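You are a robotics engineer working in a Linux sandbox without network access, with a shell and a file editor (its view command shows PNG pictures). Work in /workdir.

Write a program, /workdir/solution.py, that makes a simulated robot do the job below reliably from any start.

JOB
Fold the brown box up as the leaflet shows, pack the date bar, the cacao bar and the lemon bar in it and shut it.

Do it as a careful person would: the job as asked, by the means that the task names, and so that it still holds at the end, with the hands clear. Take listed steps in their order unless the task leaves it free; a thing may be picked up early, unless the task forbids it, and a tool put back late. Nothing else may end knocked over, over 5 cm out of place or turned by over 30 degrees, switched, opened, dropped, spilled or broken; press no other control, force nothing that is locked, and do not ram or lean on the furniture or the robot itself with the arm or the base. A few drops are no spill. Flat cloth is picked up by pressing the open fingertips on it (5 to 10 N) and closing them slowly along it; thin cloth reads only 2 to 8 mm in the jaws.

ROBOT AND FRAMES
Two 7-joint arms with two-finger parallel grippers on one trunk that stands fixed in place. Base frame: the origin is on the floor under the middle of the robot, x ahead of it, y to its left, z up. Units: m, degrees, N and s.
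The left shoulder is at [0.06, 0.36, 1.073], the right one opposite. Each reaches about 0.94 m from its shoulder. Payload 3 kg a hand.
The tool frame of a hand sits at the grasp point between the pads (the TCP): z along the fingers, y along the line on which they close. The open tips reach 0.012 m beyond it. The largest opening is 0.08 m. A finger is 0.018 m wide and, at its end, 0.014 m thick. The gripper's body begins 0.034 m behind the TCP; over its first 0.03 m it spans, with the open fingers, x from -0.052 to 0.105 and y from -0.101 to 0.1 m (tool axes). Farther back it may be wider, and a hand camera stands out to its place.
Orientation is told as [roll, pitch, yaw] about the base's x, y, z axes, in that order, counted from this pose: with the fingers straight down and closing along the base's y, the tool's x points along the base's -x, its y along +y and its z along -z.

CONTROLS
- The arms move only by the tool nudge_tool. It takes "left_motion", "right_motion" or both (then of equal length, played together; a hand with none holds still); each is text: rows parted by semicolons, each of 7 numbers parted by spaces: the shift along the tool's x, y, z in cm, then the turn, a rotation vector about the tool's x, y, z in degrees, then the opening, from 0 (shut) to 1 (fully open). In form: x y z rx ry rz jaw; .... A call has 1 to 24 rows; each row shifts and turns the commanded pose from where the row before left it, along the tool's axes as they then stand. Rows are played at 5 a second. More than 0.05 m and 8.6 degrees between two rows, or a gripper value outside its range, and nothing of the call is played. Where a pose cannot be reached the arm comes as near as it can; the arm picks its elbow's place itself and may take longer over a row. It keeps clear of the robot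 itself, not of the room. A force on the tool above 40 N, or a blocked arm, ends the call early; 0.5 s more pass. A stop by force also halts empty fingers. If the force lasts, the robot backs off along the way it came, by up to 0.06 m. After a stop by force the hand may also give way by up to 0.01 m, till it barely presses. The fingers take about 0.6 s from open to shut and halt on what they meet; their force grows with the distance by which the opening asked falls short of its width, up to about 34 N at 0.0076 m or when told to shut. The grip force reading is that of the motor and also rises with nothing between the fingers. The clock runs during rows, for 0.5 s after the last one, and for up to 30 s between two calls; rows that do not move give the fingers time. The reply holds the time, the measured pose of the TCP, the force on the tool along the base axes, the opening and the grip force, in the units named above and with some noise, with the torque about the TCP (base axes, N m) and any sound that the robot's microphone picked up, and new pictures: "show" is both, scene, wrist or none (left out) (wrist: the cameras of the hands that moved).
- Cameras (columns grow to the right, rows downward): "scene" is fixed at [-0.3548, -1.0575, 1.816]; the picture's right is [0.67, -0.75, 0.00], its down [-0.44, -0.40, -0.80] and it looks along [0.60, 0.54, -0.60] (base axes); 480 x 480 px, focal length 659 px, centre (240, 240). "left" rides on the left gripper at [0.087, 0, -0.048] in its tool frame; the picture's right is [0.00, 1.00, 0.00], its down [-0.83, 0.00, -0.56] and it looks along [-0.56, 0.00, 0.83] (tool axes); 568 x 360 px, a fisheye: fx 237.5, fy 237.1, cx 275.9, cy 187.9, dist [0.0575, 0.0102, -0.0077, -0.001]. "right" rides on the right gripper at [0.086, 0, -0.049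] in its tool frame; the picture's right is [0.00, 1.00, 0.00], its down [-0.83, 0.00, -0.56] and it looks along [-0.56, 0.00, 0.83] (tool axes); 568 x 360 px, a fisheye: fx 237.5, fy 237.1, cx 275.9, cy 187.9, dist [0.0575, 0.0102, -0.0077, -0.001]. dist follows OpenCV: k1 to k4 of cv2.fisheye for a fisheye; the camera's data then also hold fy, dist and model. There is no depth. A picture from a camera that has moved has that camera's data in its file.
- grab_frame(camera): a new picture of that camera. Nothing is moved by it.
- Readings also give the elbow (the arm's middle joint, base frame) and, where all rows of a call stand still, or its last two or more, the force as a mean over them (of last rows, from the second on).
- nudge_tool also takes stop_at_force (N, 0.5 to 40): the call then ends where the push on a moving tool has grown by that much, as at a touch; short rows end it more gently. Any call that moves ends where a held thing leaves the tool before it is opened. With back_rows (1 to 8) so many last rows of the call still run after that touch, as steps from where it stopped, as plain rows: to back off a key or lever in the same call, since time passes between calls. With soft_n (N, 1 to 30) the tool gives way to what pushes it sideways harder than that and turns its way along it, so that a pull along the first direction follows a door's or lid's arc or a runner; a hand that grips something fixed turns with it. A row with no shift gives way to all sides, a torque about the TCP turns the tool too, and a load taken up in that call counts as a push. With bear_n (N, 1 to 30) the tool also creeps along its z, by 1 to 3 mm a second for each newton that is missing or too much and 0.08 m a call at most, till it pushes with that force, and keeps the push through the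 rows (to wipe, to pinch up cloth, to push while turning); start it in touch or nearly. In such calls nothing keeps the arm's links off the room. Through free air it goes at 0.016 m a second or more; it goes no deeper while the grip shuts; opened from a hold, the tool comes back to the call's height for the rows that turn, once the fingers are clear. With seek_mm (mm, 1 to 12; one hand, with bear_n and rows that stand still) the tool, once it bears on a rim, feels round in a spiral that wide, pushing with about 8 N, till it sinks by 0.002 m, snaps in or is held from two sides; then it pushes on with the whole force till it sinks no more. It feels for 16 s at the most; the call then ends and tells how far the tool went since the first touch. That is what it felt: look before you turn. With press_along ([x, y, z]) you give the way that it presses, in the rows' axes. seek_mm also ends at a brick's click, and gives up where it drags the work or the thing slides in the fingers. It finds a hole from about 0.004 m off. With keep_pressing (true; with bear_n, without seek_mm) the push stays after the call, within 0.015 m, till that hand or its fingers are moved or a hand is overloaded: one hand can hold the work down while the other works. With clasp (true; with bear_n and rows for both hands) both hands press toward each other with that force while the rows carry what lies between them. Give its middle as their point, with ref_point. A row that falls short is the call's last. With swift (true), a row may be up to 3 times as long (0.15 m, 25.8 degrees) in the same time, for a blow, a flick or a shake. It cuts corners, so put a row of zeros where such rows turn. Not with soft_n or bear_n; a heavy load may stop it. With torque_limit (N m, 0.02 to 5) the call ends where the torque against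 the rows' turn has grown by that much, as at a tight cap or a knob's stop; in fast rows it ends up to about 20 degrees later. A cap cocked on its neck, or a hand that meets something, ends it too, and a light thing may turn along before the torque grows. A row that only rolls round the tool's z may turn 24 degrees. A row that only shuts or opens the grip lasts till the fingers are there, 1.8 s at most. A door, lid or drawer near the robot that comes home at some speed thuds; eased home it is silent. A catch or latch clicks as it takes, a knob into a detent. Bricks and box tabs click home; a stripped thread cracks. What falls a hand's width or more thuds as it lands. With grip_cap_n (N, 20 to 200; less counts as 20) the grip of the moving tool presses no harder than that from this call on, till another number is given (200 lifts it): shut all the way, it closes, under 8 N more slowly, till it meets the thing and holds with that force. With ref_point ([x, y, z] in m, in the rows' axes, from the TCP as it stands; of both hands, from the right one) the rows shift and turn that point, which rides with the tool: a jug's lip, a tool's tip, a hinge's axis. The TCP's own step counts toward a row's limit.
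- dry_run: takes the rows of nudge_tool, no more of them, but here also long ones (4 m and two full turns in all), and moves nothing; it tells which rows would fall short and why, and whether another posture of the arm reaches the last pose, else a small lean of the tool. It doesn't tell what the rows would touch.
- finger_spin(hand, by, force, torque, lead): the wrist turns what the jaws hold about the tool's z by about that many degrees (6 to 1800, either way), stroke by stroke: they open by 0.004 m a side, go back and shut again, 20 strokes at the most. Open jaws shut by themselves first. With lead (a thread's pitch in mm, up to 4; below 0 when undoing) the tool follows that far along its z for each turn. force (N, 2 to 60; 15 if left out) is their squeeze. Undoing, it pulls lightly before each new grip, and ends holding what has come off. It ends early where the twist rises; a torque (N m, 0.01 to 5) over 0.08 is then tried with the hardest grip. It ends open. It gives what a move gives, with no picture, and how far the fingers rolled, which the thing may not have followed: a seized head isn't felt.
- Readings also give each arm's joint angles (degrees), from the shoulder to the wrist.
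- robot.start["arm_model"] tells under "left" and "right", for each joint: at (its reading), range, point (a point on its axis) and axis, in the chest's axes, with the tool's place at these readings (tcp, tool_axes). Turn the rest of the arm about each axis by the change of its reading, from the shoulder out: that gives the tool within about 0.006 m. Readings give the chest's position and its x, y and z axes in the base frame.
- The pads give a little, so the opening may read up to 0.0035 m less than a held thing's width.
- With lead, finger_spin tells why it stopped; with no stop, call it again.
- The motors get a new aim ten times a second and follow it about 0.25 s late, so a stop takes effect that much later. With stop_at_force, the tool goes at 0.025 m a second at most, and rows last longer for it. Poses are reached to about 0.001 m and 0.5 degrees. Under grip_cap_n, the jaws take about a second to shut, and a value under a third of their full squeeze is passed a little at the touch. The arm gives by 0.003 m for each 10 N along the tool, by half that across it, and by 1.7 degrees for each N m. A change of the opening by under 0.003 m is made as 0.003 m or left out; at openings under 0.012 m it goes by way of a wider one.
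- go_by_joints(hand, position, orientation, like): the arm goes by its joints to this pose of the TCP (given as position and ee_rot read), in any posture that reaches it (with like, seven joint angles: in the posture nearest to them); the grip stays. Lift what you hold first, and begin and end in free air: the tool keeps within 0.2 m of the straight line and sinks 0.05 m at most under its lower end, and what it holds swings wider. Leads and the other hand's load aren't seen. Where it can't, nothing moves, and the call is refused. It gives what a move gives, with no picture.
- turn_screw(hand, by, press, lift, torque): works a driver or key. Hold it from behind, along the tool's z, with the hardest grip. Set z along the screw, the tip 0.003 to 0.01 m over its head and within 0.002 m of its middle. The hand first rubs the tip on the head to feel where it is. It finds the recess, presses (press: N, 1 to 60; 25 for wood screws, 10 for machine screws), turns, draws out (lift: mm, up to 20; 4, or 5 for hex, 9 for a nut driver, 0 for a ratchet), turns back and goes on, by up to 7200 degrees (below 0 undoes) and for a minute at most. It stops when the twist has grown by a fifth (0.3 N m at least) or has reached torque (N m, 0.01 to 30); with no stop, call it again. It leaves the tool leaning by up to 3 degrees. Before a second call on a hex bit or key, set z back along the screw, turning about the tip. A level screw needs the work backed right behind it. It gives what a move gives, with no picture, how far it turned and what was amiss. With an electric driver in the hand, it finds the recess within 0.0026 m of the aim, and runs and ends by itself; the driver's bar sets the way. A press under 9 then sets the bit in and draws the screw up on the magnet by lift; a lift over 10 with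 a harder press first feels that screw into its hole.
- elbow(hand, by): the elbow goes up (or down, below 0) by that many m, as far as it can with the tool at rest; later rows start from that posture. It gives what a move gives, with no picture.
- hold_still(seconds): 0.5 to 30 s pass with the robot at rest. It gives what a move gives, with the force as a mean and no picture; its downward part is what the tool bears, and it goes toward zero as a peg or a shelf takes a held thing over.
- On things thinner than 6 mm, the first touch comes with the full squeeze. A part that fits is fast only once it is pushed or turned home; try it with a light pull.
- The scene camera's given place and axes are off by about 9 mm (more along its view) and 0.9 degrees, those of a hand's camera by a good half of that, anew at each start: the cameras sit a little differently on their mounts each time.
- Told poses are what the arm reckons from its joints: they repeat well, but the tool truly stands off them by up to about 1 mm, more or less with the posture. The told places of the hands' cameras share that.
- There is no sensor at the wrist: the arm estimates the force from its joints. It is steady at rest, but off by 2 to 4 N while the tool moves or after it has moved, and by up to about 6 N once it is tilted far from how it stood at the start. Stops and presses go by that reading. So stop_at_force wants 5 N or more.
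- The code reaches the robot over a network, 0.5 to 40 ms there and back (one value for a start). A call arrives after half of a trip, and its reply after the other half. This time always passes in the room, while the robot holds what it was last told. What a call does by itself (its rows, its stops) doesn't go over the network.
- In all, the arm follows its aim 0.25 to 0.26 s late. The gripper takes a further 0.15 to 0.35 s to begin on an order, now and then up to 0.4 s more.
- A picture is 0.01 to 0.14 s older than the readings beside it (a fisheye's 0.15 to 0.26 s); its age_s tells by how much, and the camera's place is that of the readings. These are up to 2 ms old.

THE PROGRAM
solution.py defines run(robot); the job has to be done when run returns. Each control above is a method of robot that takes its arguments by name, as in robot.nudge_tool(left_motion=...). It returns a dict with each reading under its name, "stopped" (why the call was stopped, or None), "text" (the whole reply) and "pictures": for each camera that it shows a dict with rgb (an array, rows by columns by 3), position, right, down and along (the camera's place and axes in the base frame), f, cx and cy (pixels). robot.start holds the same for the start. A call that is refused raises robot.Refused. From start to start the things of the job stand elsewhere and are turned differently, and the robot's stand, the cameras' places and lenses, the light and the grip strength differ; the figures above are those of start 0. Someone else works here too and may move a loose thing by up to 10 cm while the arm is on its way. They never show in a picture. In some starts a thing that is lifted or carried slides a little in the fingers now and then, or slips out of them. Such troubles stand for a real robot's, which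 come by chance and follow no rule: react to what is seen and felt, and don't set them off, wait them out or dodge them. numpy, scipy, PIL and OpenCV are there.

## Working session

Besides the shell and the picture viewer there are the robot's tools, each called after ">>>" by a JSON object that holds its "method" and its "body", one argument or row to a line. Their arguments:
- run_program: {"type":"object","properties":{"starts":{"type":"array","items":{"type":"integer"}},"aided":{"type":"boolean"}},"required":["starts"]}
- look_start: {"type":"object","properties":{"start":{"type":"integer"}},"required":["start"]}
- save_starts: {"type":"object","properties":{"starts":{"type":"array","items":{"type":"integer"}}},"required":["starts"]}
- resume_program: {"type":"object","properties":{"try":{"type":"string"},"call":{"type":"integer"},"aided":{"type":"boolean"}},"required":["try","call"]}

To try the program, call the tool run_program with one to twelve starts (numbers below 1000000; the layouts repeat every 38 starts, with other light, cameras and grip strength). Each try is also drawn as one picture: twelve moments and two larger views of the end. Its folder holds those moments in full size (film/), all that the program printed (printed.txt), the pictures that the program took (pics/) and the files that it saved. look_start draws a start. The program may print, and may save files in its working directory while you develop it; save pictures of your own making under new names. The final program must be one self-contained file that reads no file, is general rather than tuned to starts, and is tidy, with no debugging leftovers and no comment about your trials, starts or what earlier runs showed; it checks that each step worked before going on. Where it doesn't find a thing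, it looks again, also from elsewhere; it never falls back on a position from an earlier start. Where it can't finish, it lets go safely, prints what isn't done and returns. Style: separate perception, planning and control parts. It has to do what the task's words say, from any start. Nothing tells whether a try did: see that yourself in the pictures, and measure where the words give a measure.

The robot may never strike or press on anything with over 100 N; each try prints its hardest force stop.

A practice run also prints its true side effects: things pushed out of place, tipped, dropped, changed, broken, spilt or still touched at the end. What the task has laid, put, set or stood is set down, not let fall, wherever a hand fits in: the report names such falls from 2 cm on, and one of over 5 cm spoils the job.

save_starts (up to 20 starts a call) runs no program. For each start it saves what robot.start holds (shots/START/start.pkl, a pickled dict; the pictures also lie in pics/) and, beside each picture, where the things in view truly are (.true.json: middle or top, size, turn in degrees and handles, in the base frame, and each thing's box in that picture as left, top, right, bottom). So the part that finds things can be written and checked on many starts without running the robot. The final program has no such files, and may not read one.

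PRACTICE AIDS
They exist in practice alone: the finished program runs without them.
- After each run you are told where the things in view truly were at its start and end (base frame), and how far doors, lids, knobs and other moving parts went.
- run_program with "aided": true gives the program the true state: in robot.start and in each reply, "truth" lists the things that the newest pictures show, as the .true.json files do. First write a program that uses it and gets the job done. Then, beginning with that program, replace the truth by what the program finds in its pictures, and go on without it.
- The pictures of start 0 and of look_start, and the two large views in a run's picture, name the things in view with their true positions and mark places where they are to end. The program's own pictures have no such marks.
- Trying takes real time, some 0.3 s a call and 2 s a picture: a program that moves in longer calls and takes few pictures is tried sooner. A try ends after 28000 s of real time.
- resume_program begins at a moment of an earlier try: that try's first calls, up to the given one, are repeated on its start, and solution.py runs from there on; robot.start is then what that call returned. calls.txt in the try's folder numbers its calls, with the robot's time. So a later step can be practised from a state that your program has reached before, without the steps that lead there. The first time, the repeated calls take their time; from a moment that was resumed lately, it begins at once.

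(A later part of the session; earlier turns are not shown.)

```bash
cd /workdir/dev; cat src/b_see.py
```

```text
# ---------------------------------------------------------------- perception
def blank():
    """Each panel's parent, a point and the direction of its hinge, and its outline when flat."""
    def strip(half, start, stop, end_half=None):
        return [(-half, start), (half, start), (end_half or half, stop), (-(end_half or half), stop)]

    top, inner, lid = WALL_Y + WALL_L, WALL_Y + WALL_L + TOP_L, WALL_Y + BACK_L
    panels = {
        "base": (None, (0, 0), (1, 0), strip(SIDE_X, -WALL_Y, WALL_Y)),
        "front wall": ("base", (0, -WALL_Y), (-1, 0), strip(SIDE_X, -WALL_Y, -top)),
        "wall top": ("front wall", (0, -top), (-1, 0), strip(78.5, -top, -inner)),
        "inner wall": ("wall top", (0, -inner), (-1, 0), strip(78.5, -inner, -inner - INNER_L, 75.5)),
        "back wall": ("base", (0, WALL_Y), (1, 0), strip(SIDE_X, WALL_Y, lid)),
        "lid": ("back wall", (0, lid), (1, 0), strip(WING_X, lid, FLAP_Y)),
        "flap": ("lid", (0, FLAP_Y), (1, 0), strip(73, FLAP_Y, FLAP_Y + FLAP_L, 61)),
    }
    for side, name in SIDES.items():
        def mirrored(outline, end=1):
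            return [(side * x, end * y) for x, y in outline]

        rim = SIDE_X + SIDE_L
        outline = [(SIDE_X, -EAR_Y), (rim, -EAR_Y), (rim, EAR_Y), (SIDE_X, EAR_Y)]
        panels[name + " side"] = (("base", (side * SIDE_X, 0), (0, -side), mirrored(outline)))
        for end, reach in ((-1, 123), (1, 118)):
            outline = [(84.7, EAR_Y), (123, EAR_Y), (123, reach - 20), (113, reach), (84.7, reach)]
            panels[ear_name(side, end)] = (name + " side", (0, end * EAR_Y), (end, 0), mirrored(outline, end))
        outline = [(WING_X, 121), (86, 123.5), (95, 131), (105, 145), (113, 159), (113, 228), (WING_X, 240)]
        panels[name + " wing"] = ("lid", (side * WING_X, 0), (0, -side), mirrored(outline))
    return panels


def ear_name(side, end):
    return "%s %s ear" % (SIDES[side], "back" if end > 0 else "front")


def slab(outline, low, high):
    return np.array([(x, y, z) for z in (low, high) for x, y in outline], float)


PANELS = {name: (parent, np.append(pivot, 0), np.append(axis, 0), slab(outline, -CARD / 2, CARD / 2))
          for name, (parent, pivot, axis, outline) in blank().items()}


def plates(place, bends):
    """The corners of every panel of a box at that place with its creases bent so."""
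    frames, corners = {None: (place.axes, np.append(place.xy, CARD / 2))}, []
    for name, (parent, pivot, axis, shape) in PANELS.items():
        axes, origin = frames[parent]
        if bends.get(name):
            bend = turn(bends[name] * axis)
            axes, origin = axes @ bend, origin + axes @ (pivot - bend @ pivot)
        frames[name] = axes, origin
        corners.append(shape @ axes.T + origin)
    return corners


def block(place, half_width, half_length, low, high):
    return place.world(slab([(x, y) for x in (-half_width, half_width) for y in (-half_length, half_length)], low, high))


def bar_block(place):
    return block(place, BAR_W / 2, BAR_L / 2, 0, BAR_H)


class Chart:
    """A grid of square cells on the table; x runs along its columns and y along its rows."""

    def __init__(self, low, high, cell):
        self.low, self.cell = np.array(low, float), cell
        x, y = np.meshgrid(*(np.arange(a, b + cell / 2, cell) for a, b in zip(low, high)))
        self.points = np.dstack([x, y, 0 * x])

    def paint(self, shapes, grow=0.0):
        """The cells that the hulls of the given sets of points cover."""
        image = np.zeros(self.points.shape[:2], np.uint8)
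        for shape in shapes:
            cells = np.clip((shape[:, :2] - self.low) / self.cell, -2000, 2000)
            cv2.fillConvexPoly(image, cv2.convexHull(np.round(cells * 16).astype(np.int32)), 1, shift=4)
        return self.distance(image) <= grow if grow else image > 0

    def distance(self, marked):
        return cv2.distanceTransform((marked == 0).astype(np.uint8), cv2.DIST_L2, 5) * self.cell

    def read(self, image, points):
        cells = np.round((points[..., :2] - self.low) / self.cell).astype(int)
        return image[np.clip(cells[..., 1], 0, image.shape[0] - 1), np.clip(cells[..., 0], 0, image.shape[1] - 1)]


class View:
    """One picture of a hand's fisheye camera."""

    def __init__(self, picture, mount):
        self.focal = np.array([picture["f"], picture["fy"]])
        self.centre = np.array([picture["cx"], picture["cy"]])
        self.angles = np.linspace(0, 1.45, 300)
        self.radii = self.angles * np.polyval([*picture["dist"][::-1], 1], self.angles ** 2)
        self.told_position = np.array(picture["position"]) * 1000 - [0, 0, TABLE_Z]
        self.told_axes = np.array([picture[key] for key in ("right", "down", "along")])
        self.remount(mount)
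        self.rgb = picture["rgb"].astype(np.float32)
        logs = np.log(cv2.GaussianBlur(self.rgb, (0, 0), 0.9) + 2)
        self.white = logs.min(axis=2)
        self.tint = logs[..., :2] - logs[..., 1:]
        spots = (np.dstack(np.meshgrid(*map(np.arange, self.white.shape[::-1]))) - self.centre) / self.focal
        # The rim of the lens and the part with the hand's own fingers tell nothing.
        self.valid = ((np.linalg.norm(spots, axis=2) < 1.15) & (spots[..., 1] < 0.23)).astype(np.float32)
        self.evidence = {}

    def remount(self, error):
        """Allow for a camera that sits shifted and turned on its mount."""
        self.position = self.told_position + error[:3] @ self.told_axes
        self.axes = turn(error[3:]) @ self.told_axes

    def classify(self, card_tint):
        """Score every pixel from -1 to 1 for each kind of surface, by its tint against that of the card."""
        red, yellow = np.moveaxis(self.tint - card_tint, 2, 0)
        hue = red - 0.3 * yellow
        bright = self.rgb.max(axis=2) > 248
        glare = bright & (self.rgb.min(axis=2) > 170)
        margins = {
            "card": [(0.045 - hue) / 0.02, (hue + 0.042) / 0.02, (yellow + 0.1) / 0.05, (0.5 - yellow) / 0.05],
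            "table": [np.maximum(glare, np.min([(-0.035 - hue) / 0.02, (hue + 0.15) / 0.02, (0.1 - yellow) / 0.05], axis=0))],
            "date": [(red - 0.5 * yellow - 0.14) / 0.12],
            "cacao": [(-red - yellow - 0.52) / 0.15, 1 - 2 * glare],
            "lemon": [(yellow - 0.12) / 0.15, (-0.025 - hue) / 0.04, np.maximum(bright, (red + 0.1) / 0.05)],
        }
        self.evidence = {kind: (np.clip(np.min(m, axis=0), -1, 1) * self.valid).astype(np.float32) for kind, m in margins.items()}

    def pixels(self, points):
        seen = (points - self.position) @ self.axes.T
        off = np.linalg.norm(seen[..., :2], axis=-1, keepdims=True) + 1e-9
        radius = np.interp(np.arctan2(off, seen[..., 2:]), self.angles, self.radii, right=9)
        return self.centre + self.focal * radius * seen[..., :2] / off

    def rays(self, pixels):
        """Lines of sight in the camera's own axes."""
        spots = (pixels - self.centre) / self.focal
        off = np.linalg.norm(spots, axis=-1, keepdims=True) + 1e-9
        angle = np.interp(off, self.radii, self.angles)
        return np.concatenate([np.sin(angle) * spots / off, np.cos(angle)], axis=-1)

    def cast(self, points):
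        """Where the lines of sight through the points meet the table's plane."""
        sight = points - self.position
        return self.position - sight * self.position[2] / np.minimum(sight[..., 2:], -1e-3)

    def sample(self, image, points):
        return remap(image, self.pixels(points))


def remap(image, pixels):
    return cv2.remap(image, pixels.astype(np.float32), None, cv2.INTER_LINEAR)


def best_match(layers, chart, templates, centre, spread):
    """Slide sets of templates over charted layers; gives the best score near the centre, its place and its set's key."""
    best = (-np.inf, None, None)
    near = np.abs(chart.points[..., :2] - centre).max(axis=2) <= spread
    for key, kernels in templates:
        scores = sum(cv2.filter2D(layer, -1, kernel.astype(np.float32), borderType=cv2.BORDER_CONSTANT) for layer, kernel in zip(layers, kernels))
        cell = np.unravel_index(np.where(near, scores, -np.inf).argmax(), scores.shape)
        if scores[cell] > best[0]:
            best = (scores[cell], chart.points[cell][:2], key)
    return best


def rough_box(view, guess, bends, yaws, spread):
    """The place within `spread` of the guess where the box's outline covers the card best."""
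    cell, size = 5.0, 360.0
    chart = Chart(guess.xy - size - spread, guess.xy + size + spread, cell)
    frame = Chart(guess.xy - size, guess.xy + size, cell)

    def template(yaw):
        inside = frame.paint(map(view.cast, plates(Place(*guess.xy, yaw), bends)))
        return yaw, [2.0 * inside - (frame.distance(inside) < 20)]

    _, xy, yaw = best_match([view.sample(view.evidence["card"], chart.points)], chart, map(template, yaws), guess.xy, spread)
    return Place(*xy, yaw)


def best_shape(view, place, shapes):
    """The set of bends that covers the card best; the first one where the picture hardly tells."""
    chart = Chart(place.xy - 380, place.xy + 380, 2.0)
    card = view.sample(view.evidence["card"], chart.points)
    areas = [card[chart.paint(map(view.cast, plates(place, bends)))].sum() * chart.cell ** 2 for bends in shapes]
    areas[0] += 150
    debug("areas", np.round(np.array(areas) - areas[0])) #dbg
    return shapes[np.argmax(areas)]


def trace(view, solids, reach):
    """Follow the outline of the solids and find the card's border within `reach` pixels of it.

    Gives the numbers of the corners between which each find lies, the lines of sight to the finds,
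    and how many points of the outline were in view.
    """
    flat = view.cast(np.vstack(solids))
    firsts = np.cumsum([0] + [len(solid) for solid in solids])
    hulls = [a + cv2.convexHull(flat[a:b, :2].astype(np.float32), returnPoints=False)[:, 0] for a, b in zip(firsts, firsts[1:])]
    ends, spots, normals, borders = [], [], [], []
    for hull in hulls:
        lines = []
        for a, b in zip(hull, np.roll(hull, -1)):
            length = np.linalg.norm(flat[b] - flat[a]) + 1e-9
            normal = np.cross(flat[b] - flat[a], [0, 0, 1]) / length
            lines.append([*normal[:2], -normal @ flat[a]])
            for offset in np.arange(3, min(length, 400) - 3, 4):
                ends.append((a, b))
                spots.append(flat[a] + (flat[b] - flat[a]) * offset / length)
                normals.append(normal)
        borders.append(np.array(lines))
    ends, spots, normals = map(np.array, (ends, spots, normals))
    beyond = spots[:, None] + normals[:, None] * np.array([[0.3], [4.0], [8.0]])
    bare = np.all([(beyond[..., :2] @ lines[:, :2].T + lines[:, 2]).max(axis=2).min(axis=1) > 0 for lines in borders], axis=0)
    ends, spots, normals = ends[bare], spots[bare], normals[bare]

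    at = view.pixels(spots)
    along = view.pixels(spots + np.cross([0, 0, 1], normals)) - at
    outward = along[:, ::-1] * [1, -1] / (np.linalg.norm(along, axis=1, keepdims=True) + 1e-9)
    outward *= np.sign(np.sum(outward * (view.pixels(spots + normals) - at), axis=1, keepdims=True))
    steps = np.arange(-reach - 4, reach + 4.25, 0.5)
    tracks = at[:, None] + steps[:, None] * outward[:, None]
    seen = remap(view.valid, tracks).min(axis=1) > 0.99
    drop = cv2.filter2D(remap(view.evidence["card"], tracks), -1, np.sign(np.arange(7.0, -8, -1))[None] / 14)[:, 8:-8]
    rough = steps[8:-8][(drop - 0.015 * np.abs(steps[8:-8])).argmax(axis=1)]
    slope = np.linalg.norm(cv2.filter2D(remap(view.rgb, tracks), -1, np.array([[-1.0, -1, 0, 1, 1]])), axis=2)
    weights = (slope * (np.abs(steps - rough[:, None]) < 2.3)) ** 4 + 1e-9
    found = at + outward * (weights @ steps / weights.sum(axis=1))[:, None]
    good = seen & (drop.max(axis=1) > 0.45)
    return ends[good], view.rays(found[good]), seen.sum()


def fit_box(views, place, bends, mounts=()):
    """Fit the box's place and bends to its outline in the views.

    `mounts` lists groups of views of one camera each, whose mount is then fitted too. Gives the place,
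    the bends, the mounts and, for each view, the share of the outline that lies on the card's border.
    """
    names = [name for name in PANELS if name != "base"]
    prior = np.r_[place.xy, place.yaw, [bends.get(name, 0.0) for name in names], np.zeros(6 * len(mounts))]
    play = np.r_[100, 100, 30, [6.0 if bends.get(name) else 0.7 for name in names], [4, 4, 7, 0.5, 0.5, 0.5] * len(mounts)]

    def unpack(values):
        errors = values[3 + len(names):].reshape(-1, 6)
        for group, error in zip(mounts, errors):
            for view in group:
                view.remount(error)
        return Place(*values[:3]), dict(zip(names, values[3:])), errors

    def misses(values, traces):
        corners = np.vstack(plates(*unpack(values)[:2]))
        for view, (ends, rays, _) in zip(views, traces):
            normals = np.cross(corners[ends[:, 0]] - view.position, corners[ends[:, 1]] - view.position)
            yield view.focal[0] * np.sum(normals * (rays @ view.axes), axis=1) / np.linalg.norm(normals, axis=1)

    values = prior
    for reach in (16, 9, 5, 3, 2) if mounts else (12, 7, 3, 2):
        solids = plates(*unpack(values)[:2])
        traces = [trace(view, solids, reach) for view in views]
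        for _ in range(2):
            miss = np.concatenate([*misses(values, traces)])
            slopes = np.array([np.concatenate([*misses(values + 1e-3 * row, traces)]) - miss for row in np.diag(play)]).T / 1e-3
            change = np.zeros(len(values))
            for _ in range(8):
                weights = 0.5 / (1 + ((miss + slopes @ change) / (reach / 4)) ** 2)
                normal = slopes.T @ (weights[:, None] * slopes) + np.eye(len(values))
                change = -np.linalg.solve(normal, slopes.T @ (weights * miss) + (values - prior) / play)
            values = values + change * play
    shares = [np.sum(np.abs(miss) < 1.2) / max(count, 100) for miss, (_, _, count) in zip(misses(values, traces), traces)]
    return (*unpack(values), shares)


def typical_tint(view, points, saturated=False):
    """The median tint at those points; with `saturated`, of the more deeply coloured kind among them."""
    tints = view.sample(view.tint, points)[view.sample(view.valid, points) > 0.99]
    if saturated and len(tints):
        depth = tints.sum(axis=1)
        tints = tints[depth >= np.mean(np.percentile(depth, [15, 85]))]
    return np.median(tints, axis=0) if len(tints) else np.zeros(2)


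def table_edge(views):
    """How far ahead the table begins, or None."""
    chart = Chart((380, -450), (680, 450), 1.0)
    votes = 0
    for view in views:
        table, card = (view.sample(view.evidence[kind], chart.points) for kind in ("table", "card"))
        kinds = (table > 0) - 1.0 * (np.maximum(table, card) < -0.3)
        rise = cv2.filter2D(kinds, -1, np.sign(np.arange(-15.0, 16))[None] / 30)
        votes = votes + np.sum(rise.clip(0) ** 3, axis=0)
    debug("edge votes", votes.max().round()) #dbg
    return chart.points[0, votes.argmax(), 0] if votes.max() > 40 else None


def match_bar(view, name, guess, cell, yaws):
    """The score and the place near the guess of a bar, which has a white label in a wrapper of its colour."""
    chart, frame = (Chart(guess.xy - size, guess.xy + size, cell) for size in (130, 90))

    def template(yaw):
        bar = Place(*guess.xy, guess.yaw + yaw)
        body, wrapper, label = (frame.paint([view.cast(corners)]) for corners in (
            bar_block(bar), block(bar, BAR_W / 2, WRAPPER_L / 2, 0, BAR_H), block(bar, 12, 23, BAR_H, BAR_H)))
        around = (frame.distance(body) < 7) & ~body
        rim, rest, label, around = (part / part.sum() for part in (wrapper & ~label, body & ~label, label, around))
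        return bar.yaw, [rim - (label + around) / 2, 0.7 * (label - rim), 0.3 * (around - rest)]

    layers = [view.sample(image, chart.points) for image in (view.evidence[name].clip(0), view.white, view.evidence["table"].clip(0))]
    score, xy, yaw = best_match(layers, chart, map(template, yaws), guess.xy, 36)
    return score, Place(*xy, yaw)


def bar_candidates(view, name, edge):
    """The score and the place of each thing in the view that looks like the bar with that wrapper."""
    def colour_at(points, kind=name):
        return view.sample(view.evidence[kind].clip(0), points + [0, 0, BAR_H])

    chart = Chart((edge, -350), (1020, 400), 2.5)
    colour = cv2.GaussianBlur(colour_at(chart.points), (0, 0), 7)
    for _ in range(4):
        seed = chart.points[np.unravel_index(colour.argmax(), colour.shape)]
        if colour.max() < 0.025:
            break
        colour[np.linalg.norm(chart.points - seed, axis=2) < 55] = 0
        _, place = match_bar(view, name, Place(*seed[:2], 0), 2.5, range(0, 180, 10))
        score, place = match_bar(view, name, place, 1.0, np.arange(-9, 9.1, 1.5))
        wrapper = place.world(Chart((-19, -22), (19, 22), 1.0).points)
        shares = {kind: colour_at(wrapper, kind).mean() for kind in BAR_NAMES}
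        whole = view.sample(view.valid, bar_block(place)[None]).min() > 0.99
        if whole and score > 0.5: debug(name[0], round(float(score), 2), round(float(shares[name]), 2), place) #dbg
        if whole and score > 0.7 and shares[name] > 0.06 and max(shares, key=shares.get) == name:
            yield score, place


def bare_table(view, chart):
    """The cells where the view shows plain table top."""
    grey = cv2.GaussianBlur(view.white, (0, 0), 0.8)
    sharp = np.hypot(*np.gradient(grey)) > 0.035
    plain = (view.evidence["table"] > 0) & (cv2.dilate(sharp.astype(np.uint8), np.ones((3, 3))) == 0)
    return view.sample(plain.astype(np.float32), chart.points) > 0.5


class Scene:
    """What the cameras have told of the table so far."""

    def __init__(self):
        self.mounts = {hand: np.zeros(6) for hand in HANDS}
        self.tints = {}
        self.box = None
        self.bends = {}
        self.fitted = {}
        self.edge = None
        self.bars = {}
        self.packed = []
        self.chart = Chart((400, -450), (1100, 450), 3.0)
        self.clutter = None

    def view(self, hand, picture):
        view = View(picture, self.mounts[hand])
        if hand in self.tints:
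            view.classify(self.tints[hand])
        return view

    def find_blank(self, view):
        """Find the flat box in a view of the right hand, taking it for the deepest colour on the table ahead."""
        ahead = view.position[:2] + (230, 0)
        self.tints["right"] = typical_tint(view, Chart(ahead - (120, 200), ahead + (130, 200), 5).points, saturated=True)
        view.classify(self.tints["right"])
        self.box = Place(*ahead, 0)
        return self.find_box(view, near=False, least=0.5)

    def calibrate(self, views):
        """Fit both cameras' colours and mounts to views of the flat box, and find the table's edge."""
        card = self.box.world(Chart((-60, -130), (60, 220), 5).points)
        for hand, group in views.items():
            self.tints[hand] = np.median([typical_tint(view, card) for view in group], axis=0)
            for view in group:
                view.classify(self.tints[hand])
        groups = [views[hand] for hand in HANDS]
        box, _, mounts, shares = fit_box(sum(groups, []), self.box, {}, groups)
        self.edge = table_edge(views["right"])
        debug("CAL", np.round(shares, 2), np.round(mounts, 1).tolist(), box, self.edge) #dbg
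        if min(shares) < 0.6 or self.edge is None:
            return False
        self.box, self.mounts = box, dict(zip(HANDS, mounts))
        return True

    def find_box(self, view, outcomes=({},), near=True, least=0.72):
        """Find the box, and which of the outcomes (changes to its bends) has come about."""
        shapes = [{**self.bends, **outcome} for outcome in outcomes]
        searches = [(np.arange(-30, 31, 5), 130)] * near + [(np.arange(-180, 180, 6), 260)]
        for turns, spread in searches:
            for shape in shapes:
                place = rough_box(view, self.box, shape, self.box.yaw + turns, spread)
                place = rough_box(view, place, shape, place.yaw + np.arange(-4, 5, 2), 25)
                place = fit_box([view], place, shape)[0]
                bends = best_shape(view, place, shapes)
                place, fitted, _, (share,) = fit_box([view], place, bends)
                debug("share %.2f" % share) #dbg
                if share > least:
                    self.box, self.bends, self.fitted = place, bends, fitted
                    return True
        return False

    def shows(self, outcome):
        return all(self.bends.get(name) == bend and self.fitted[name] > bend - 9 for name, bend in outcome.items())

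    def find_bar(self, views, name):
        candidates = [found for view in views for found in bar_candidates(view, name, self.edge)]
        if candidates:
            self.bars[name] = max(candidates, key=lambda found: found[0])[1]
        return bool(candidates)

    def chart_clutter(self, views):
        """Mark all that none of the views shows to be bare table, a bar or the box."""
        chart = self.chart
        free = chart.points[..., 0] < self.edge + 12
        for view in views:
            known = [bar_block(bar) for bar in self.bars.values()] + plates(self.box, self.bends)
            free |= bare_table(view, chart) | chart.paint(map(view.cast, known), 10)
        marked = cv2.morphologyEx((~free).astype(np.uint8), cv2.MORPH_OPEN, np.ones((2, 2)))
        _, labels, stats, _ = cv2.connectedComponentsWithStats(marked)
        marked[stats[labels, cv2.CC_STAT_AREA] < 25] = 0
        self.clutter = chart.distance(chart.distance(marked) > 36) > 36
```

```bash
cd /workdir/dev; cat src/c_plan.py
```

```text
# ------------------------------------------------------------------ planning
# A waypoint is [x, y, z of the TCP, yaw, lean about x, lean about y, opening].
YAW_MIDDLE = {"left": -85.0, "right": 65.0}
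LEFT_SHOULDER = np.array([60.0, 360.0, 333.0])
TIP = (0, 0, 12)
CAMERA = (87, 0, -48)
INNER_CORNER = (-8.5, 0, 11.5)
OUTER_CORNER = (7.5, 0, 12)
PRESS = 9.0
ALOFT = 195.0
ROLL_X = -18.0
BAR_OPEN, BAR_SHUT = 50.0, 29.5
BAR_LIFTS = (24.0, 52.5)
PORCH = (0, -170)
CLUTTER_H = 158.0


def attitude(way):
    return turn([way[4], way[5], 0]) @ turn([0, 0, way[3]]) @ DOWN


def waypoint(hand, place, at, facing, lean=0.0, toward=None, jaw=0.0, part=TIP):
    """Put `part` of the tool at `at`, the camera side facing one way and the wrist leaning another."""
    yaw = wrap(place.yaw + facing - 180, YAW_MIDDLE[hand])
    tilt = lean * unit(place.yaw + (facing if toward is None else toward) + 90)
    way = np.array([0, 0, 0, yaw, *tilt, jaw], float)
    way[:3] = place.world(at) - attitude(way) @ part
    return way


def raised(way, by):
    return way + [0, 0, by, 0, 0, 0, 0]


def shifted(way, place, by):
    return way + np.r_[place.axes @ by, np.zeros(4)]


def with_jaw(way, jaw):
    return np.append(way[:6], jaw)


def subdivide(start, path, step, spin):
    """Waypoints through the path that lie no more than a step and a spin apart."""
    ways = []
    for goal in path:
        change = goal - start
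        n = int(np.ceil(max(np.linalg.norm(change[:3]) / step, 1.05 * np.linalg.norm(change[3:6]) / spin, 1e-3)))
        ways += [with_jaw(start + change * (i + 1) / n, goal[6]) for i in range(n)]
        start = goal
    return ways


def overlook(hand, at, facing, lean=22.0, height=290.0):
    """The hand's camera above a point; the more the wrist leans away from it, the more steeply it looks down."""
    return waypoint(hand, ROOM, (min(at[0], 630), at[1], height), facing, lean, facing + 180, 56, CAMERA)


def vantages(shift):
    """Three poses from which the left hand sees the table beside the box."""
    return [overlook("left", np.add(at, shift), facing, lean, 330)
            for at, facing, lean in (((570, 0), 195, 0), ((590, 150), 170, 0), ((630, 80), 180, -14))]


def nearest_bar(scene, depth=np.inf):
    """How far to the right the unpacked bars reach that lie within `depth` of the table's edge."""
    corners = [bar_block(bar) for name, bar in scene.bars.items() if name not in scene.packed]
    return min([points[:, 1].min() for points in corners if points[:, 0].min() < scene.edge + depth], default=0.0)


def lane(scene):
    """The y at which the box can be worked on clear of the bars."""
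    return min(-200.0, nearest_bar(scene) - 150, nearest_bar(scene, 160) - 200)


def near_side(box):
    """The side of the flat box that faces the robot, and the spot along it at which to lift it."""
    side = 1 if box.axes[0, 0] < 0 else -1
    return side, side * np.interp(wrap(box.yaw, 0, 180), [-30, 0, 20], [10, -35, -48])


def station(scene, name):
    """Where the box has to lie for a step, so that the panel in question overhangs the table's edge."""
    edge, y = scene.edge, lane(scene)
    square = 180 * round(scene.box.yaw / 180)
    flat = Place(0, 0, np.clip(scene.box.yaw, square - 30, square + 30))
    side, along = near_side(flat)
    return {
        "side": Place(edge - 36 - flat.world((side * 119, along))[0], min(-200, nearest_bar(scene) - (190 if side > 0 else 300)), flat.yaw),
        "front": Place(min(edge + 6, 530), y, 270),
        "roll": Place(edge + 100, max(y + 10, -225), 165),
        "lid": Place(edge + 180, y, 90),
        "pack": Place(min(edge + 78, 603), min(-145, nearest_bar(scene, 220) - 115), 163),
    }[name]


def outcomes_of(crease, *bends):
    """The bends at which a crease may come to rest, the wanted one first."""
    return [{crease: bend} for bend in bends]


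def hold_down(hand, box, at, facing, lean, skew=0.0):
    """Shut fingers bearing on flat card."""
    toward = facing + np.degrees(np.arctan2(skew, lean))
    corner = (7.5, -13 * np.sign(skew), 12)
    return waypoint(hand, box, (*at, CARD - PRESS), facing, np.hypot(lean, skew), toward, part=corner)


def ease_down(hold):
    return [raised(hold, z) for z in np.arange(PRESS + 3, -1, -3)]


def fold_path(hand, box, hinge, outward, length, stop, end_lean, skew=0.0):
    """Get under an overhanging panel, carry it round and crease it flat on its parent."""
    def way(uz, lean):
        at = hinge + uz[0] * unit(outward)
        toward = outward + np.degrees(np.arctan2(skew, lean))
        return waypoint(hand, box, (*at, uz[1]), outward, np.hypot(lean, skew), toward, part=(-8.5, -13 * np.sign(skew), 11.5))

    def face(angle, radius, push=0.0):
        return radius * unit(angle) + (CARD / 2 - push) * unit(angle - 90) + [0, CARD / 2]

    ramp = 30.0
    below = 12 * unit(270 - ramp)
    enter = [way((length + 9, 15), ramp), way((length + 9, -15), ramp), way((length - 5, -15), ramp)]
    lift = [way(face(a, length) + below, ramp) for a in range(0, 61, 12)]
    over = []
    for a in np.linspace(60, stop, round((stop - 60) / 15) + 1)[1:]:
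        share = (a - 60) / (stop - 60)
        radius = np.interp(a, [120, 180], [length - 12, length + 2] if length > 40 else [length - 6, length + 8])
        push = np.interp(a, [60, 135, 165, 180], [1, 4, 3, 4] if length > 40 else [1, 4, 2, -3])
        over.append(way(face(a, radius, push), ramp + (end_lean - ramp) * share))
    if stop > 90:
        leave = [way(face(a, length - 8), end_lean) for a in (150, 120, 90) if a < stop] + [way((16, length + 15), end_lean)]
    else:
        leave = [way(face(55, length - 8), end_lean), way((length, length / 2), end_lean), way((length + 5, length), end_lean)]
    return enter, lift, over, leave


def astride(hand, box, side, at, lean, jaw, back=0.0, spin=0.0):
    """Jaws across a side wall that leans outward, ready for a spin; `at` is (inward, along the box, up the wall)."""
    facing = wrap(box.yaw + 90 + spin / 2, 235, 180) - box.yaw - spin / 2
    point = turn([0, side * lean, 0]) @ [-side * at[0], at[1], at[2]] + [side * SIDE_X, 0, CARD / 2]
    return waypoint(hand, box, point, facing, np.hypot(lean, back), np.degrees(np.arctan2(back, side * lean)), jaw)


def ear_path(hand, box, side, end):
    """Sweep an ear round with one finger, then pinch it flat on the side wall."""
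    def way(inward, along, lean, jaw=44.0, up=22.0):
        return astride(hand, box, side, (inward, end * (EAR_Y - along), up), lean, jaw)

    enter = [way(-68, -38, 6, up=60), way(-68, -38, 6, up=24)]
    sweep = [way(*p) for p in ((-34, -40, 8), (-15, -32, 11), (-3, -15, 14), (1, 5, 14), (1, 24, 14))]
    pinch = [way(1, 24, 14, 0)] * 4
    leave = [way(1, 24, 14)] * 3 + [way(3, 0, 14), way(3, -22, 14), way(3, -22, 14, up=60)]
    return enter, sweep, pinch, leave


def slide_path(grip, box, route):
    """The waypoints of a hand that takes the box along the route."""
    path, last = [], box
    for goal in route:
        n = int(max(abs(goal.yaw - last.yaw) / 7.5, np.linalg.norm(goal.xy - last.xy) / 15)) + 1
        for share in np.arange(1, n + 1) / n:
            place = Place(*(last.xy + (goal.xy - last.xy) * share), last.yaw + (goal.yaw - last.yaw) * share)
            spin = place.yaw - box.yaw
            path.append(np.r_[place.world(box.local(grip[:3])), grip[3] + spin, turn([0, 0, spin])[:2, :2] @ grip[4:6], grip[6]])
        last = goal
    return path


def side_grip(hand, box, side, end, lean=18.0, jaw=50.0, up=20.0):
    """A hold on a side wall near one end, the wrist leaning out past that end."""
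    return astride(hand, box, side, (0, end * 42, up), lean, jaw, end * 12)


def roll_path(box, creased):
    """Push the front wall upright, turn the inner wall over its top and fork it down inside.

    A wall that is already creased at its top stands less high, so the fingers then pass lower.
    """
    jaw = 31.0
    inward = np.sign(attitude(waypoint("left", box, (0, 0, 0), 0))[:, 1] @ box.axes[:, 1])

    def way(uz, lean, across, opening=jaw):
        height = min(uz[1], 0.3 * uz[1] + 38.5) if creased else uz[1]
        return waypoint("left", box, (ROLL_X, -WALL_Y - uz[0], height), 0, lean, -90, opening, (0, inward * across, 12))

    back = jaw / 2 + 13.5
    enter = way((102, 37), 10, back)
    lift = [way(uz, lean, back) for uz, lean in (((84, 38), 12), ((72, 44), 17), ((58, 56), 27), ((44, 66), 32), ((30, 73), 32), ((15, 77), 32), ((1, 78), 32))]
    over = [way(uz, lean, back) for uz, lean in (((-14, 77), 32), ((-26, 73), 32), ((-36, 65), 31), ((-42, 54), 30))]
    over.append(way((0.5, 30), 25, -jaw / 2))
    down = [way((0.5, z), lean, -jaw / 2) for z, lean in ((27, 18), (23, 9), (19, 0), (7, 0))]
    pinch = way((-TOP_L / 2, 8), 0, 0, 0)
    return enter, lift, over, down, pinch


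def lid_face(hinge, angle, radius):
    """A point of the lid's outer face, behind and above the foot of the back wall."""
    return np.array([0, CARD / 2 + hinge]) + radius * unit(angle) + CARD / 2 * unit(angle - 90)


def back_path(box, x, start):
    """Get under the end of the lid and bring it upright together with the back wall."""
    def way(uz):
        return waypoint("right", box, (x, WALL_Y + uz[0], uz[1]), 90, 30, part=INNER_CORNER)

    length, below = BACK_L + LID_L, 14 * unit(240)
    first = lid_face(0, start, length) + below
    enter = [way((length + 24, 60)), way((length + 24, 30)), way((length + 14, first[1])), way(first)]
    lift = [way(lid_face(0, a, length) + below) for a in np.linspace(start, 55, 6)]
    lift += [way(lid_face(0, a, length - 16)) for a in (65, 77, 90)]
    leave = [way(lid_face(0, a, length - 16)) for a in (75, 60)] + [way(lid_face(0, a, length) + below) for a in (45, 30, 20)]
    return enter, lift, leave + [way((length + 20, 60))]


def on_lid(box, at, lean, across):
    """The right hand, open along the box, with a point of its front finger at `at` (behind the back wall, up)."""
    facing, jaw = 0, 57.0
    ahead = -np.sign(attitude(waypoint("right", box, (0, 0, 0), facing))[:, 1] @ box.axes[:, 1])
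    return waypoint("right", box, (0, WALL_Y + at[0], at[1]), facing, lean, 90, jaw, (0, ahead * (jaw / 2 + across), 12))


def lid_path(box, start):
    """Raise the back wall by the end of the lid, then bring the lid over till the rear finger backs the wall."""
    length, below = BACK_L + LID_L, 10 * unit(261)
    first = lid_face(0, start, length) + below
    enter = [on_lid(box, first + step, 30, 13) for step in ((22, 25), (22, 0), (8, 0))]
    lift = [on_lid(box, lid_face(0, a, length) + below, 30, 13) for a in np.linspace(start, 60, 4)]
    lift += [on_lid(box, lid_face(0, a, length - 16), 30, 13) for a in (70, 80, 90)]
    lift += [on_lid(box, lid_face(BACK_L, 180 - gape, radius), 32, 13) for gape, radius in ((75, 104), (60, 88))]
    lower = [on_lid(box, lid_face(BACK_L, 180 - gape, radius), 34, 13) for gape, radius in ((48, 72), (40, 65), (33, 63))]
    return enter, lift, lower + [over_lid(box, a) for a in (27, 22)]


def over_lid(box, gape, push=2.5):
    """One finger on the nearly shut lid, the other behind the back wall."""
    lean, radius = (np.interp(gape, [0, 10, 22, 27], v) for v in ([15, 25, 34, 34], [53, 52, 51.5, 51]))
    return raised(on_lid(box, lid_face(BACK_L, 180 - gape, radius), lean, 0), -push)


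def at_flap(box, gape, bend, radius=20.0):
    """The left hand on the flap while that is bent by `bend` on a lid that stands open by `gape`."""
    angle = 180 - gape + bend
    y, z = [WALL_Y, CARD / 2 + BACK_L] + LID_L * unit(180 - gape) + radius * unit(angle) + CARD / 2 * unit(angle - 90)
    return waypoint("left", box, (0, y, z), 270, 22, part=INNER_CORNER)


def on_front(box):
    """The left hand bearing on the top of the front wall."""
    return waypoint("left", box, (0, -69, 46.5 - PRESS + 3), 270, 34, part=OUTER_CORNER)


def hand_points(jaw):
    """Points on the hand that face the table, in the tool's axes."""
    fingers = [(x, side * (jaw / 2 + y), z) for side in SIDES for x in (-9, 0, 9)
               for y, z in ((0, 12), (7, 12), (14, 12), (20, -4), (26, -22))]
    body = [(side * x, y, z) for side in SIDES for y in range(-100, 101, 10) for x, z in ((18, -34), (31, -85))]
    camera = [(x, side * 17, -44) for side in SIDES for x in range(-55, 116, 10)]
    wrist = [(*55 * unit(angle), z) for angle in range(0, 360, 20) for z in (-100, -160)]
    return np.array(fingers + body + camera + wrist)


def wrist_joint(way):
    """The middle of the left arm's wrist joint in this pose, and its axis, which points to the forearm's side."""
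    along = attitude(way)[:, 2]
    arm = way[:3] - 207 * along - LEFT_SHOULDER
    across = arm - (arm @ along) * along
    across /= np.linalg.norm(across)
    return way[:3] - 207 * along - 88 * across, np.cross(across, along)


def within_reach(way, spare):
    """Whether the left arm can take this pose without stretching or twisting to its ends."""
    arm = wrist_joint(way)[0] - LEFT_SHOULDER
    twist = way[3] + 180 - np.degrees(np.arctan2(arm[1], arm[0]))
    return np.linalg.norm(arm) < 708 - spare and spare - 5 < twist < 275 - spare


class Relief:
    """How high things stand around one bar, each taken to be wider than it is by a margin."""

    def __init__(self, scene, name, margin):
        self.chart, self.margin = scene.chart, margin
        self.heights = CLUTTER_H * (self.chart.distance(scene.clutter) < 6 + margin)
        bars = [bar_block(bar) for key, bar in scene.bars.items() if key != name]
        for solid in bars + plates(scene.box, scene.bends):
            self.heights = np.maximum(self.heights, self.chart.paint([solid], max(margin, 1)) * (solid[:, 2].max() + 1))

    def overlap(self, points):
        return np.sum(points[..., 2] < self.chart.read(self.heights, points))

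    def admits(self, path):
        """Whether the left hand can go along the path, which keeps one attitude and opening."""
        if not all(within_reach(way, self.margin) for way in path):
            return False
        points = hand_points(path[0][6]) @ attitude(path[0]).T
        middle, axis = wrist_joint(path[0])
        housing = middle - path[0][:3] + np.outer(np.arange(-50, 131, 20), axis) - [0, 0, 48]
        points = np.vstack([points, housing])
        return not any(self.overlap(way[:3] + points) for way in [path[0], *subdivide(path[0], path[1:], 12, 8)])


def pick_path(relief, bar, box):
    """A grasp across the bar and a low way from there to the front of the box, or None."""
    for lift in BAR_LIFTS:
        for facing in wrap(bar.yaw + 90, 110, 180) + np.array([0, 180]):
            grasp = waypoint("left", ROOM, (*bar.xy, 5), facing, jaw=BAR_OPEN)
            porch = waypoint("left", ROOM, (*box.world(PORCH), 5 + lift), facing, jaw=BAR_OPEN)
            path = [grasp, raised(grasp, lift), porch]
            load = bar_points(bar) - grasp[:3]
            if relief.admits(path) and not any(relief.overlap(way[:3] + load) for way in subdivide(path[1], [porch], 12, 8)):
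                return [grasp] + [with_jaw(way, BAR_SHUT) for way in path[1:]]
    return None


def bar_points(bar):
    return bar.world([(x, y, 0) for x in np.linspace(-BAR_W, BAR_W, 5) / 2 for y in np.linspace(-BAR_L, BAR_L, 11) / 2])


def presses(bar):
    """Poses in which the lowest corner of a fingertip bears on the bar's top, the surest first."""
    spots = [(0, 0)] + [(x, y) for x in (0, -9, 9) for y in (-31, 31)]
    for jaw, at, lean, toward, facing in product((0, 70), spots, (12, 20, 28, 35), range(90, 271, 18), range(-30, 270, 15)):
        way = waypoint("left", ROOM, bar.world((*at, BAR_H - 3)), facing, lean, toward, jaw, (0, 0, 0))
        corners = np.array([(x, side * (jaw / 2 + 13), 12) for x in (-8, 8) for side in SIDES]) @ attitude(way).T
        yield shifted(way, ROOM, -corners[corners[:, 2].argmin()])


def free_spots(scene, name, margin):
    """The shifts, the shortest first, that slide a bar freely to where it can be grasped."""
    bar, tight, wide = scene.bars[name], Relief(scene, name, margin), Relief(scene, name, margin + 8)
    shifts = Chart((-300, -300), (300, 300), 15.0).points.reshape(-1, 3)
    points = bar_points(bar)
    for shift in shifts[np.argsort(np.linalg.norm(shifts, axis=1))[1:]]:
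        spot = Place(*bar.xy + shift[:2], bar.yaw)
        if spot.xy[0] < scene.edge + 55 or wide.overlap(points + shift):
            continue
        rubs = max(tight.overlap(points + shift * share) for share in np.linspace(0, 1, 12)) > tight.overlap(points)
        if not rubs and pick_path(wide, spot, scene.box):
            yield shift


def pull_path(scene, name, margin):
    """A way to draw a bar by its top to where it can be grasped: the first pose and the shift, or None."""
    relief = Relief(scene, name, margin)
    shifts = list(islice(free_spots(scene, name, margin), 40))
    for press in presses(scene.bars[name]):
        if relief.admits([press, raised(press, 60)]):
            for shift in shifts:
                if relief.admits([press, shifted(press, ROOM, shift)]):
                    return press, shift
    return None


def in_box(box, x, jaw, lift=0.0):
    """The left hand at the height at which it sets a bar on the box's floor."""
    return waypoint("left", box, (x, 2, CARD + 5.5 + lift), 270, jaw=jaw)


def berth(scene, name):
    """Where across the box a bar lies, or None unless it lies lengthwise within it."""
    bar = scene.bars[name]
    x, y = scene.box.local(bar.xy)
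    return x if abs(x) < 66 and abs(y) < 24 and abs(wrap(bar.yaw - scene.box.yaw, 0, 180)) < 15 else None
```

```bash
cd /workdir/dev; cat src/d_ctrl.py; sed -n 1,240p src/e_job.py
```

```text
# ------------------------------------------------------------------- control
class Arms:
    """Plays waypoints and keeps track of the commanded poses."""

    def __init__(self, robot):
        self.robot = robot
        self.reply = robot.start
        self.postures = {hand: robot.start[hand + "_joint angles"] for hand in HANDS}
        self.aim = {hand: self.measured(hand) for hand in HANDS}
        self.strayed = set()
        self.clicks = 0

    def measured(self, hand):
        axes = Rotation.from_euler("xyz", self.reply[hand + "_ee_rot"], degrees=True).as_matrix()
        swing = np.cross([0, 0, 1], axes[:, 2])
        swing *= np.degrees(np.arccos(min(1.0, axes[2, 2]))) / max(np.linalg.norm(swing), 1e-9)
        twist = turn(-swing) @ axes
        yaw = wrap(np.degrees(np.arctan2(twist[1, 0], twist[0, 0])), YAW_MIDDLE[hand])
        position = np.array(self.reply[hand + "_position"]) * 1000 - [0, 0, TABLE_Z]
        return np.array([*position, yaw, *swing[:2], min(80.0, self.opening(hand))])

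    def opening(self, hand):
        return self.reply[hand + "_opening"] * 1000

    def holds(self, hand, thinnest, thickest):
        return thinnest < self.opening(hand) < thickest and self.reply[hand + "_grip_force"] > 1.5

    def twisted(self, hand):
        """Whether the arm has drifted into a posture with its shoulder turned over."""
        return abs(self.reply[hand + "_joint angles"][2]) > 70

    def settle(self, hand):
        """Count on from where the hand truly is."""
        self.aim[hand] = with_jaw(self.measured(hand), self.aim[hand][6])

    def play(self, paths, step=40.0, spin=8.0, carrying=False, **options):
        """Move each hand through its waypoints, all starting together."""
        rows = {hand: subdivide(self.aim[hand], path, step, spin) for hand, path in paths.items()}
        count = max(map(len, rows.values()))
        rows = {hand: ways + ways[-1:] * (count - len(ways)) for hand, ways in rows.items()}
        for first in range(0, count, 24):
            text = self.nudge({hand: ways[first:first + 24] for hand, ways in rows.items()}, options)
            if self.reply["stopped"]:
                if carrying or "held thing" not in text:
                    raise Halt(self.reply["stopped"])
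                # Card that gives in the jaws is reported as lost, so the rest is still played.
                done = min(first + int(re.search(r"stopped in row (\d+)", text)[1]), count - 1)
                self.play({hand: ways[done:] for hand, ways in rows.items()}, step, spin, **options)
                return
        if self.strayed & set(paths):
            raise Halt("a pose is out of reach")

    def nudge(self, rows, options):
        motions = {hand + "_motion": ";".join(map(self.row, [self.aim[hand]] + ways, ways)) for hand, ways in rows.items()}
        try:
            self.reply = self.robot.nudge_tool(**motions, **options)
        except self.robot.Refused as refusal:
            raise Halt(str(refusal)) from refusal
        debug_reply(self) #dbg
        text = self.reply["text"]
        self.clicks += text.count("click")
        for hand, ways in rows.items():
            self.aim[hand] = ways[-1]
            if self.reply["stopped"]:
                self.settle(hand)
            miss = self.measured(hand) - self.aim[hand]
            self.strayed.discard(hand)
            if hand + " hand out of reach" in text and max(np.linalg.norm(miss[:3]), 2 * np.linalg.norm(miss[3:6])) > 8:
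                self.strayed.add(hand)
        return text

    @staticmethod
    def row(start, goal):
        axes = attitude(start)
        spin = Rotation.from_matrix(axes.T @ attitude(goal)).as_rotvec(degrees=True)
        return " ".join("%.4f" % v for v in (*(axes.T @ (goal - start)[:3] / 10), *spin, goal[6] / 80))

    def lower(self, hand, goal, slack):
        """Come down gently; a touch within `slack` of the goal counts as there."""
        try:
            self.play({hand: [goal]}, 10, stop_at_force=8)
        except Halt:
            if hand in self.strayed or self.aim[hand][2] > goal[2] + slack:
                raise

    def retreat(self, hand):
        """Open what is held and draw back along the fingers, whatever they meet."""
        start = self.aim[hand]
        if self.holds(hand, 1.2, 80):
            start = with_jaw(start, min(80, self.opening(hand) + 12))
        back = shifted(start, ROOM, -np.clip(110 - start[2], 0, 70) * attitude(start)[:, 2])
        for path in ([start] * 5, [back], [raised(back, max(0, 250 - back[2]))]):
            try:
                self.play({hand: path}, 20, grip_cap_n=200)
            except Halt:
                continue

    def unwind(self, hand, goal):
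        """Go by the joints to a pose in free air, in a posture like the first one."""
        orientation = Rotation.from_matrix(attitude(goal) @ DOWN).as_euler("xyz", degrees=True)
        position = (goal[:3] + [0, 0, TABLE_Z]) / 1000
        try:
            self.reply = self.robot.go_by_joints(hand=hand, position=position.tolist(), orientation=orientation.tolist(), like=list(self.postures[hand]))
        except self.robot.Refused:
            debug("UNWIND REFUSED", hand) #dbg
            return
        debug("UNWOUND", hand, self.reply[hand + "_joint angles"]) #dbg
        self.strayed.discard(hand)


class Job:
    """The steps of the leaflet, each of them checked by a look and repeated where it hasn't worked."""

    def __init__(self, robot):
        self.robot = robot
        self.arms = Arms(robot)
        self.scene = Scene()

    def steps(self):
        return [
            ("finding the box and the bars", self.survey),
            ("folding up the first side", self.first_side),
            ("folding up the second side", self.second_side),
            ("turning in the ears", self.ears),
            ("raising the front wall", self.front_wall),
            ("rolling the front wall over the ears", self.roll),
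            ("folding the lid's flap and wings", self.flap_and_wings),
            ("raising the back wall", self.back_wall),
            ("packing the bars", self.pack),
            ("shutting the lid", self.shut),
        ]

    # Getting about

    def travel(self, hand, goal, height=90.0):
        """Go up, across and down to the goal, clear of the box."""
        arms, scene = self.arms, self.scene
        if scene.box is not None:
            height = max(height, np.vstack(plates(scene.box, scene.bends))[:, 2].max() + 35)
        start = arms.aim[hand]
        up = [raised(start, height - start[2])] if start[2] < height - 5 else []
        arms.play({hand: up + [raised(goal, max(0, height - goal[2]))]})
        arms.settle(hand)
        arms.play({hand: [goal] * 2}, 25)

    def aside(self, hand):
        way = self.arms.aim[hand]
        return np.r_[500, lane(self.scene) + (380 if hand == "left" else -340), ALOFT, way[3], 0, 0, way[6]]

    def step_aside(self, hand):
        if np.linalg.norm((self.aside(hand) - self.arms.aim[hand])[:3]) > 10:
            self.safely(self.travel, hand, self.aside(hand), ALOFT)

    def safely(self, action, *arguments):
        """Carry out an action; if it is broken off, get both hands free."""
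        try:
            action(*arguments)
        except Halt:
            debug_halt() #dbg
            self.let_go()

    def let_go(self, hands=HANDS):
        """Raise the hands clear of everything, and bring an arm that has lost its way into a plain posture."""
        arms = self.arms
        for hand in hands:
            strayed = hand in arms.strayed
            arms.retreat(hand)
            if strayed or hand in arms.strayed or arms.twisted(hand):
                arms.unwind(hand, np.r_[self.aside(hand)[:2], 260, 0, 0, 0, 0])
            arms.settle(hand)

    # Looking

    def view(self, hand, pose):
        self.safely(self.travel, hand, pose, ALOFT)
        return self.scene.view(hand, self.robot.grab_frame(camera=hand)["pictures"][hand])

    def look(self, outcomes=({},), along=70.0):
        """Look down on the box with the right hand; gives the view."""
        scene = self.scene
        self.let_go([hand for hand in HANDS if self.arms.twisted(hand)])
        self.step_aside("left")
        guess, elsewhere = scene.box, [Place(600, y, 180) for y in (-30, -230, 120)]
        for _ in range(6):
            view = self.view("right", overlook("right", guess.world((0, along)), wrap(guess.yaw, 225, 180)))
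            if scene.find_box(view, outcomes):
                debug_look(self) #dbg
                if np.linalg.norm(scene.box.xy - guess.xy) < 40 and abs(wrap(scene.box.yaw - guess.yaw)) < 15:
                    return view
                guess = scene.box
            elif elsewhere:
                guess = elsewhere.pop(0)
        raise Trouble("the box cannot be found")

    def survey(self):
        scene = self.scene
        view = scene.view("right", self.robot.start["pictures"]["right"])
        elsewhere = [(450, -150), (450, -330), (450, 30)]
        while not scene.find_blank(view):
            if not elsewhere:
                raise Trouble("the box cannot be found")
            self.step_aside("left")
            view = self.view("right", overlook("right", elsewhere.pop(0), 180, 0, 340))
        for _ in range(3):
            self.step_aside("left")
            centre = scene.box.world((0, 60))
            views = {"right": [self.view("right", overlook("right", centre + (0, y), facing)) for y, facing in ((90, 125), (0, 180), (-90, 260))]}
            self.step_aside("right")
            near = (590, max(centre[1] + 170, -40))
            views["left"] = [self.view("left", overlook("left", near, facing, 8, 320)) for facing in (205, 150)]
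            if scene.calibrate(views):
                self.find_bars(BAR_NAMES)
                return
            self.look()
        raise Trouble("the cameras don't agree on where the box is")

    def find_bars(self, names):
        """Find the named bars, and chart what else stands on the table."""
        self.step_aside("right")
        views = []
        for shift in ((0, 0), (0, 130), (-30, -80)):
            views += [self.view("left", pose) for pose in vantages(shift)]
            names = [name for name in names if not self.scene.find_bar(views[-3:], name)]
            if not names:
                self.scene.chart_clutter(views)
                debug_bars(self) #dbg
                return
        raise Trouble("the %s bar cannot be found" % names[0])

    # Moving the box

    def bring(self, name, slack=8.0):
        """Move the box to a station, unless it lies within `slack` of it."""
        scene = self.scene
        goal = station(scene, name)
        debug("GOAL", name, goal) #dbg
        standing = [side for side, wall in SIDES.items() if scene.bends.get(wall + " side", 0) > 50]
        for limit in slack + np.arange(0, 10, 2) + 4 * (not standing):
            box = scene.box
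            goal = Place(*goal.xy, wrap(goal.yaw, box.yaw))
            if np.linalg.norm(goal.xy - box.xy) < limit and abs(goal.yaw - box.yaw) < min(limit - 3, 12):
                return
            self.step_aside("left")
            self.safely(*((self.carry, goal, standing[0]) if standing else (self.drag, goal)))
            self.look()
        raise Trouble("the box cannot be moved")

    def drag(self, goal):
        """Draw the flat box along under two fingertips, first away from the bars."""
        arms, box = self.arms, self.scene.box
        # The fingers slip on the card, so they go a little farther than it has to.
        slip = (goal.xy - box.xy) / 5
        press = waypoint("right", ROOM, (*box.world((0, 30)) - slip / 2, CARD - 6), 180, jaw=80)
        self.travel("right", raised(press, 18))
        arms.play({"right": [press]}, 4); report(self, "pressed")
        end = Place(*goal.xy + slip, goal.yaw)
        path = slide_path(press, box, [Place(box.xy[0], min(box.xy[1], end.xy[1]), box.yaw), end])
        self.scene.box = goal
        arms.play({"right": path}, 8); report(self, "dragged")
        arms.play({"right": [raised(path[-1], 15)]})

    def carry(self, goal, side):
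        """Take the box by a side wall and slide it, turning it where it has most room."""
        arms, box = self.arms, self.scene.box
        spin = goal.yaw - box.yaw
        grip = astride("right", box, side, (0, 10, 36 if self.scene.packed else 20), 0, 56, spin=spin)
        self.travel("right", raised(grip, 45))
        self.grip_wall("right", [grip] * 2 + [with_jaw(grip, 0)] * 4)
        path = slide_path(with_jaw(grip, 0), box, [Place(*np.minimum(box.xy, goal.xy), box.yaw + spin / 2), goal])
        self.scene.box = goal
        arms.play({"right": path}, carrying=True); report(self, "carried")
        free = with_jaw(path[-1], 50)
        arms.play({"right": [free] * 4 + [raised(free, 45)]}, 25)

    def grip_wall(self, hand, path):
        self.arms.play({hand: path}, 20); report(self, "gripped")
        if not self.arms.holds(hand, 1.2, 8):
            raise Halt("the wall is not in the jaws")

    def hold_wall(self, hand, side, end):
        """Hold the box by a side wall near one end."""
        box = self.scene.box
        grip = side_grip(hand, box, side, end)
        self.travel(hand, side_grip(hand, box, side, end, up=65))
        self.grip_wall(hand, [grip] * 2 + [with_jaw(grip, 0)] * 4)

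    def release_wall(self, hand, side, end, lean=18.0, jaw=50.0):
        above = side_grip(hand, self.scene.box, side, end, lean, jaw, 70)
        self.arms.play({hand: [with_jaw(self.arms.aim[hand], jaw)] * 3 + [above]}, 25)

    # Folding

    def achieve(self, name, outcomes, action, *arguments):
        """Repeat an action at a station till the first of the outcomes is seen."""
        for _ in range(3):
            self.bring(name)
            self.safely(action, *arguments)
            self.look(outcomes)
            if self.scene.shows(outcomes[0]):
                return
        raise Trouble("the card does not stay folded")

    def fold(self, worker, path, hold):
        """One hand holds the box down while the other takes a panel round."""
        arms, holder = self.arms, other(worker)
        enter, lift, over, leave = path
        goals = {worker: raised(enter[0], 10), holder: raised(hold, PRESS + 12)}
        for hand in ("right", "left"):
            self.travel(hand, goals[hand])
        arms.play({worker: enter, holder: ease_down(hold)}, 7); report(self, "entered")
        arms.play({worker: lift}, 10); report(self, "lifted")
        arms.play({worker: over}, 12); report(self, "over", worker)
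        arms.play({worker: leave}, 25)
        arms.play({holder: [raised(hold, PRESS + 12)]})

    def first_side(self):
        side = near_side(self.scene.box)[0]

        def action():
            box, outward = self.scene.box, 90 - 90 * side
            path = fold_path("left", box, (side * SIDE_X, near_side(box)[1]), outward, SIDE_L, 139, 28)
            self.fold("left", path, hold_down("right", box, (-40 * side, 55 * side), outward + 115, 15))

        self.achieve("side", outcomes_of(SIDES[side] + " side", 68, 30, 0), action)

    def second_side(self):
        side = -1 if "right side" in self.scene.bends else 1

        def action():
            box, worker = self.scene.box, SIDES[side]
            path = fold_path(worker, box, (side * SIDE_X, -46), 90 - 90 * side, SIDE_L, 139, 26)
            self.fold(worker, path, hold_down(other(worker), box, (-40 * side, 35), 90 + 90 * side, 6))

        self.achieve("front", outcomes_of(SIDES[side] + " side", 68, 30, 0), action)

    def ears(self):
        def action(side, end):
            arms, worker, holder = self.arms, SIDES[side], SIDES[-side]
            enter, sweep, pinch, leave = ear_path(worker, self.scene.box, side, end)
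            if worker == "right":
                self.travel(worker, enter[0])
            self.hold_wall(holder, -side, -end)
            if worker == "left":
                self.travel(worker, enter[0])
            arms.play({worker: enter[1:]}, 20)
            arms.play({worker: sweep}, 10); report(self, "swept", "left")
            arms.play({worker: pinch}); report(self, "pinched", "left")
            arms.play({worker: leave}, 15)
            self.release_wall(holder, -side, -end)
```

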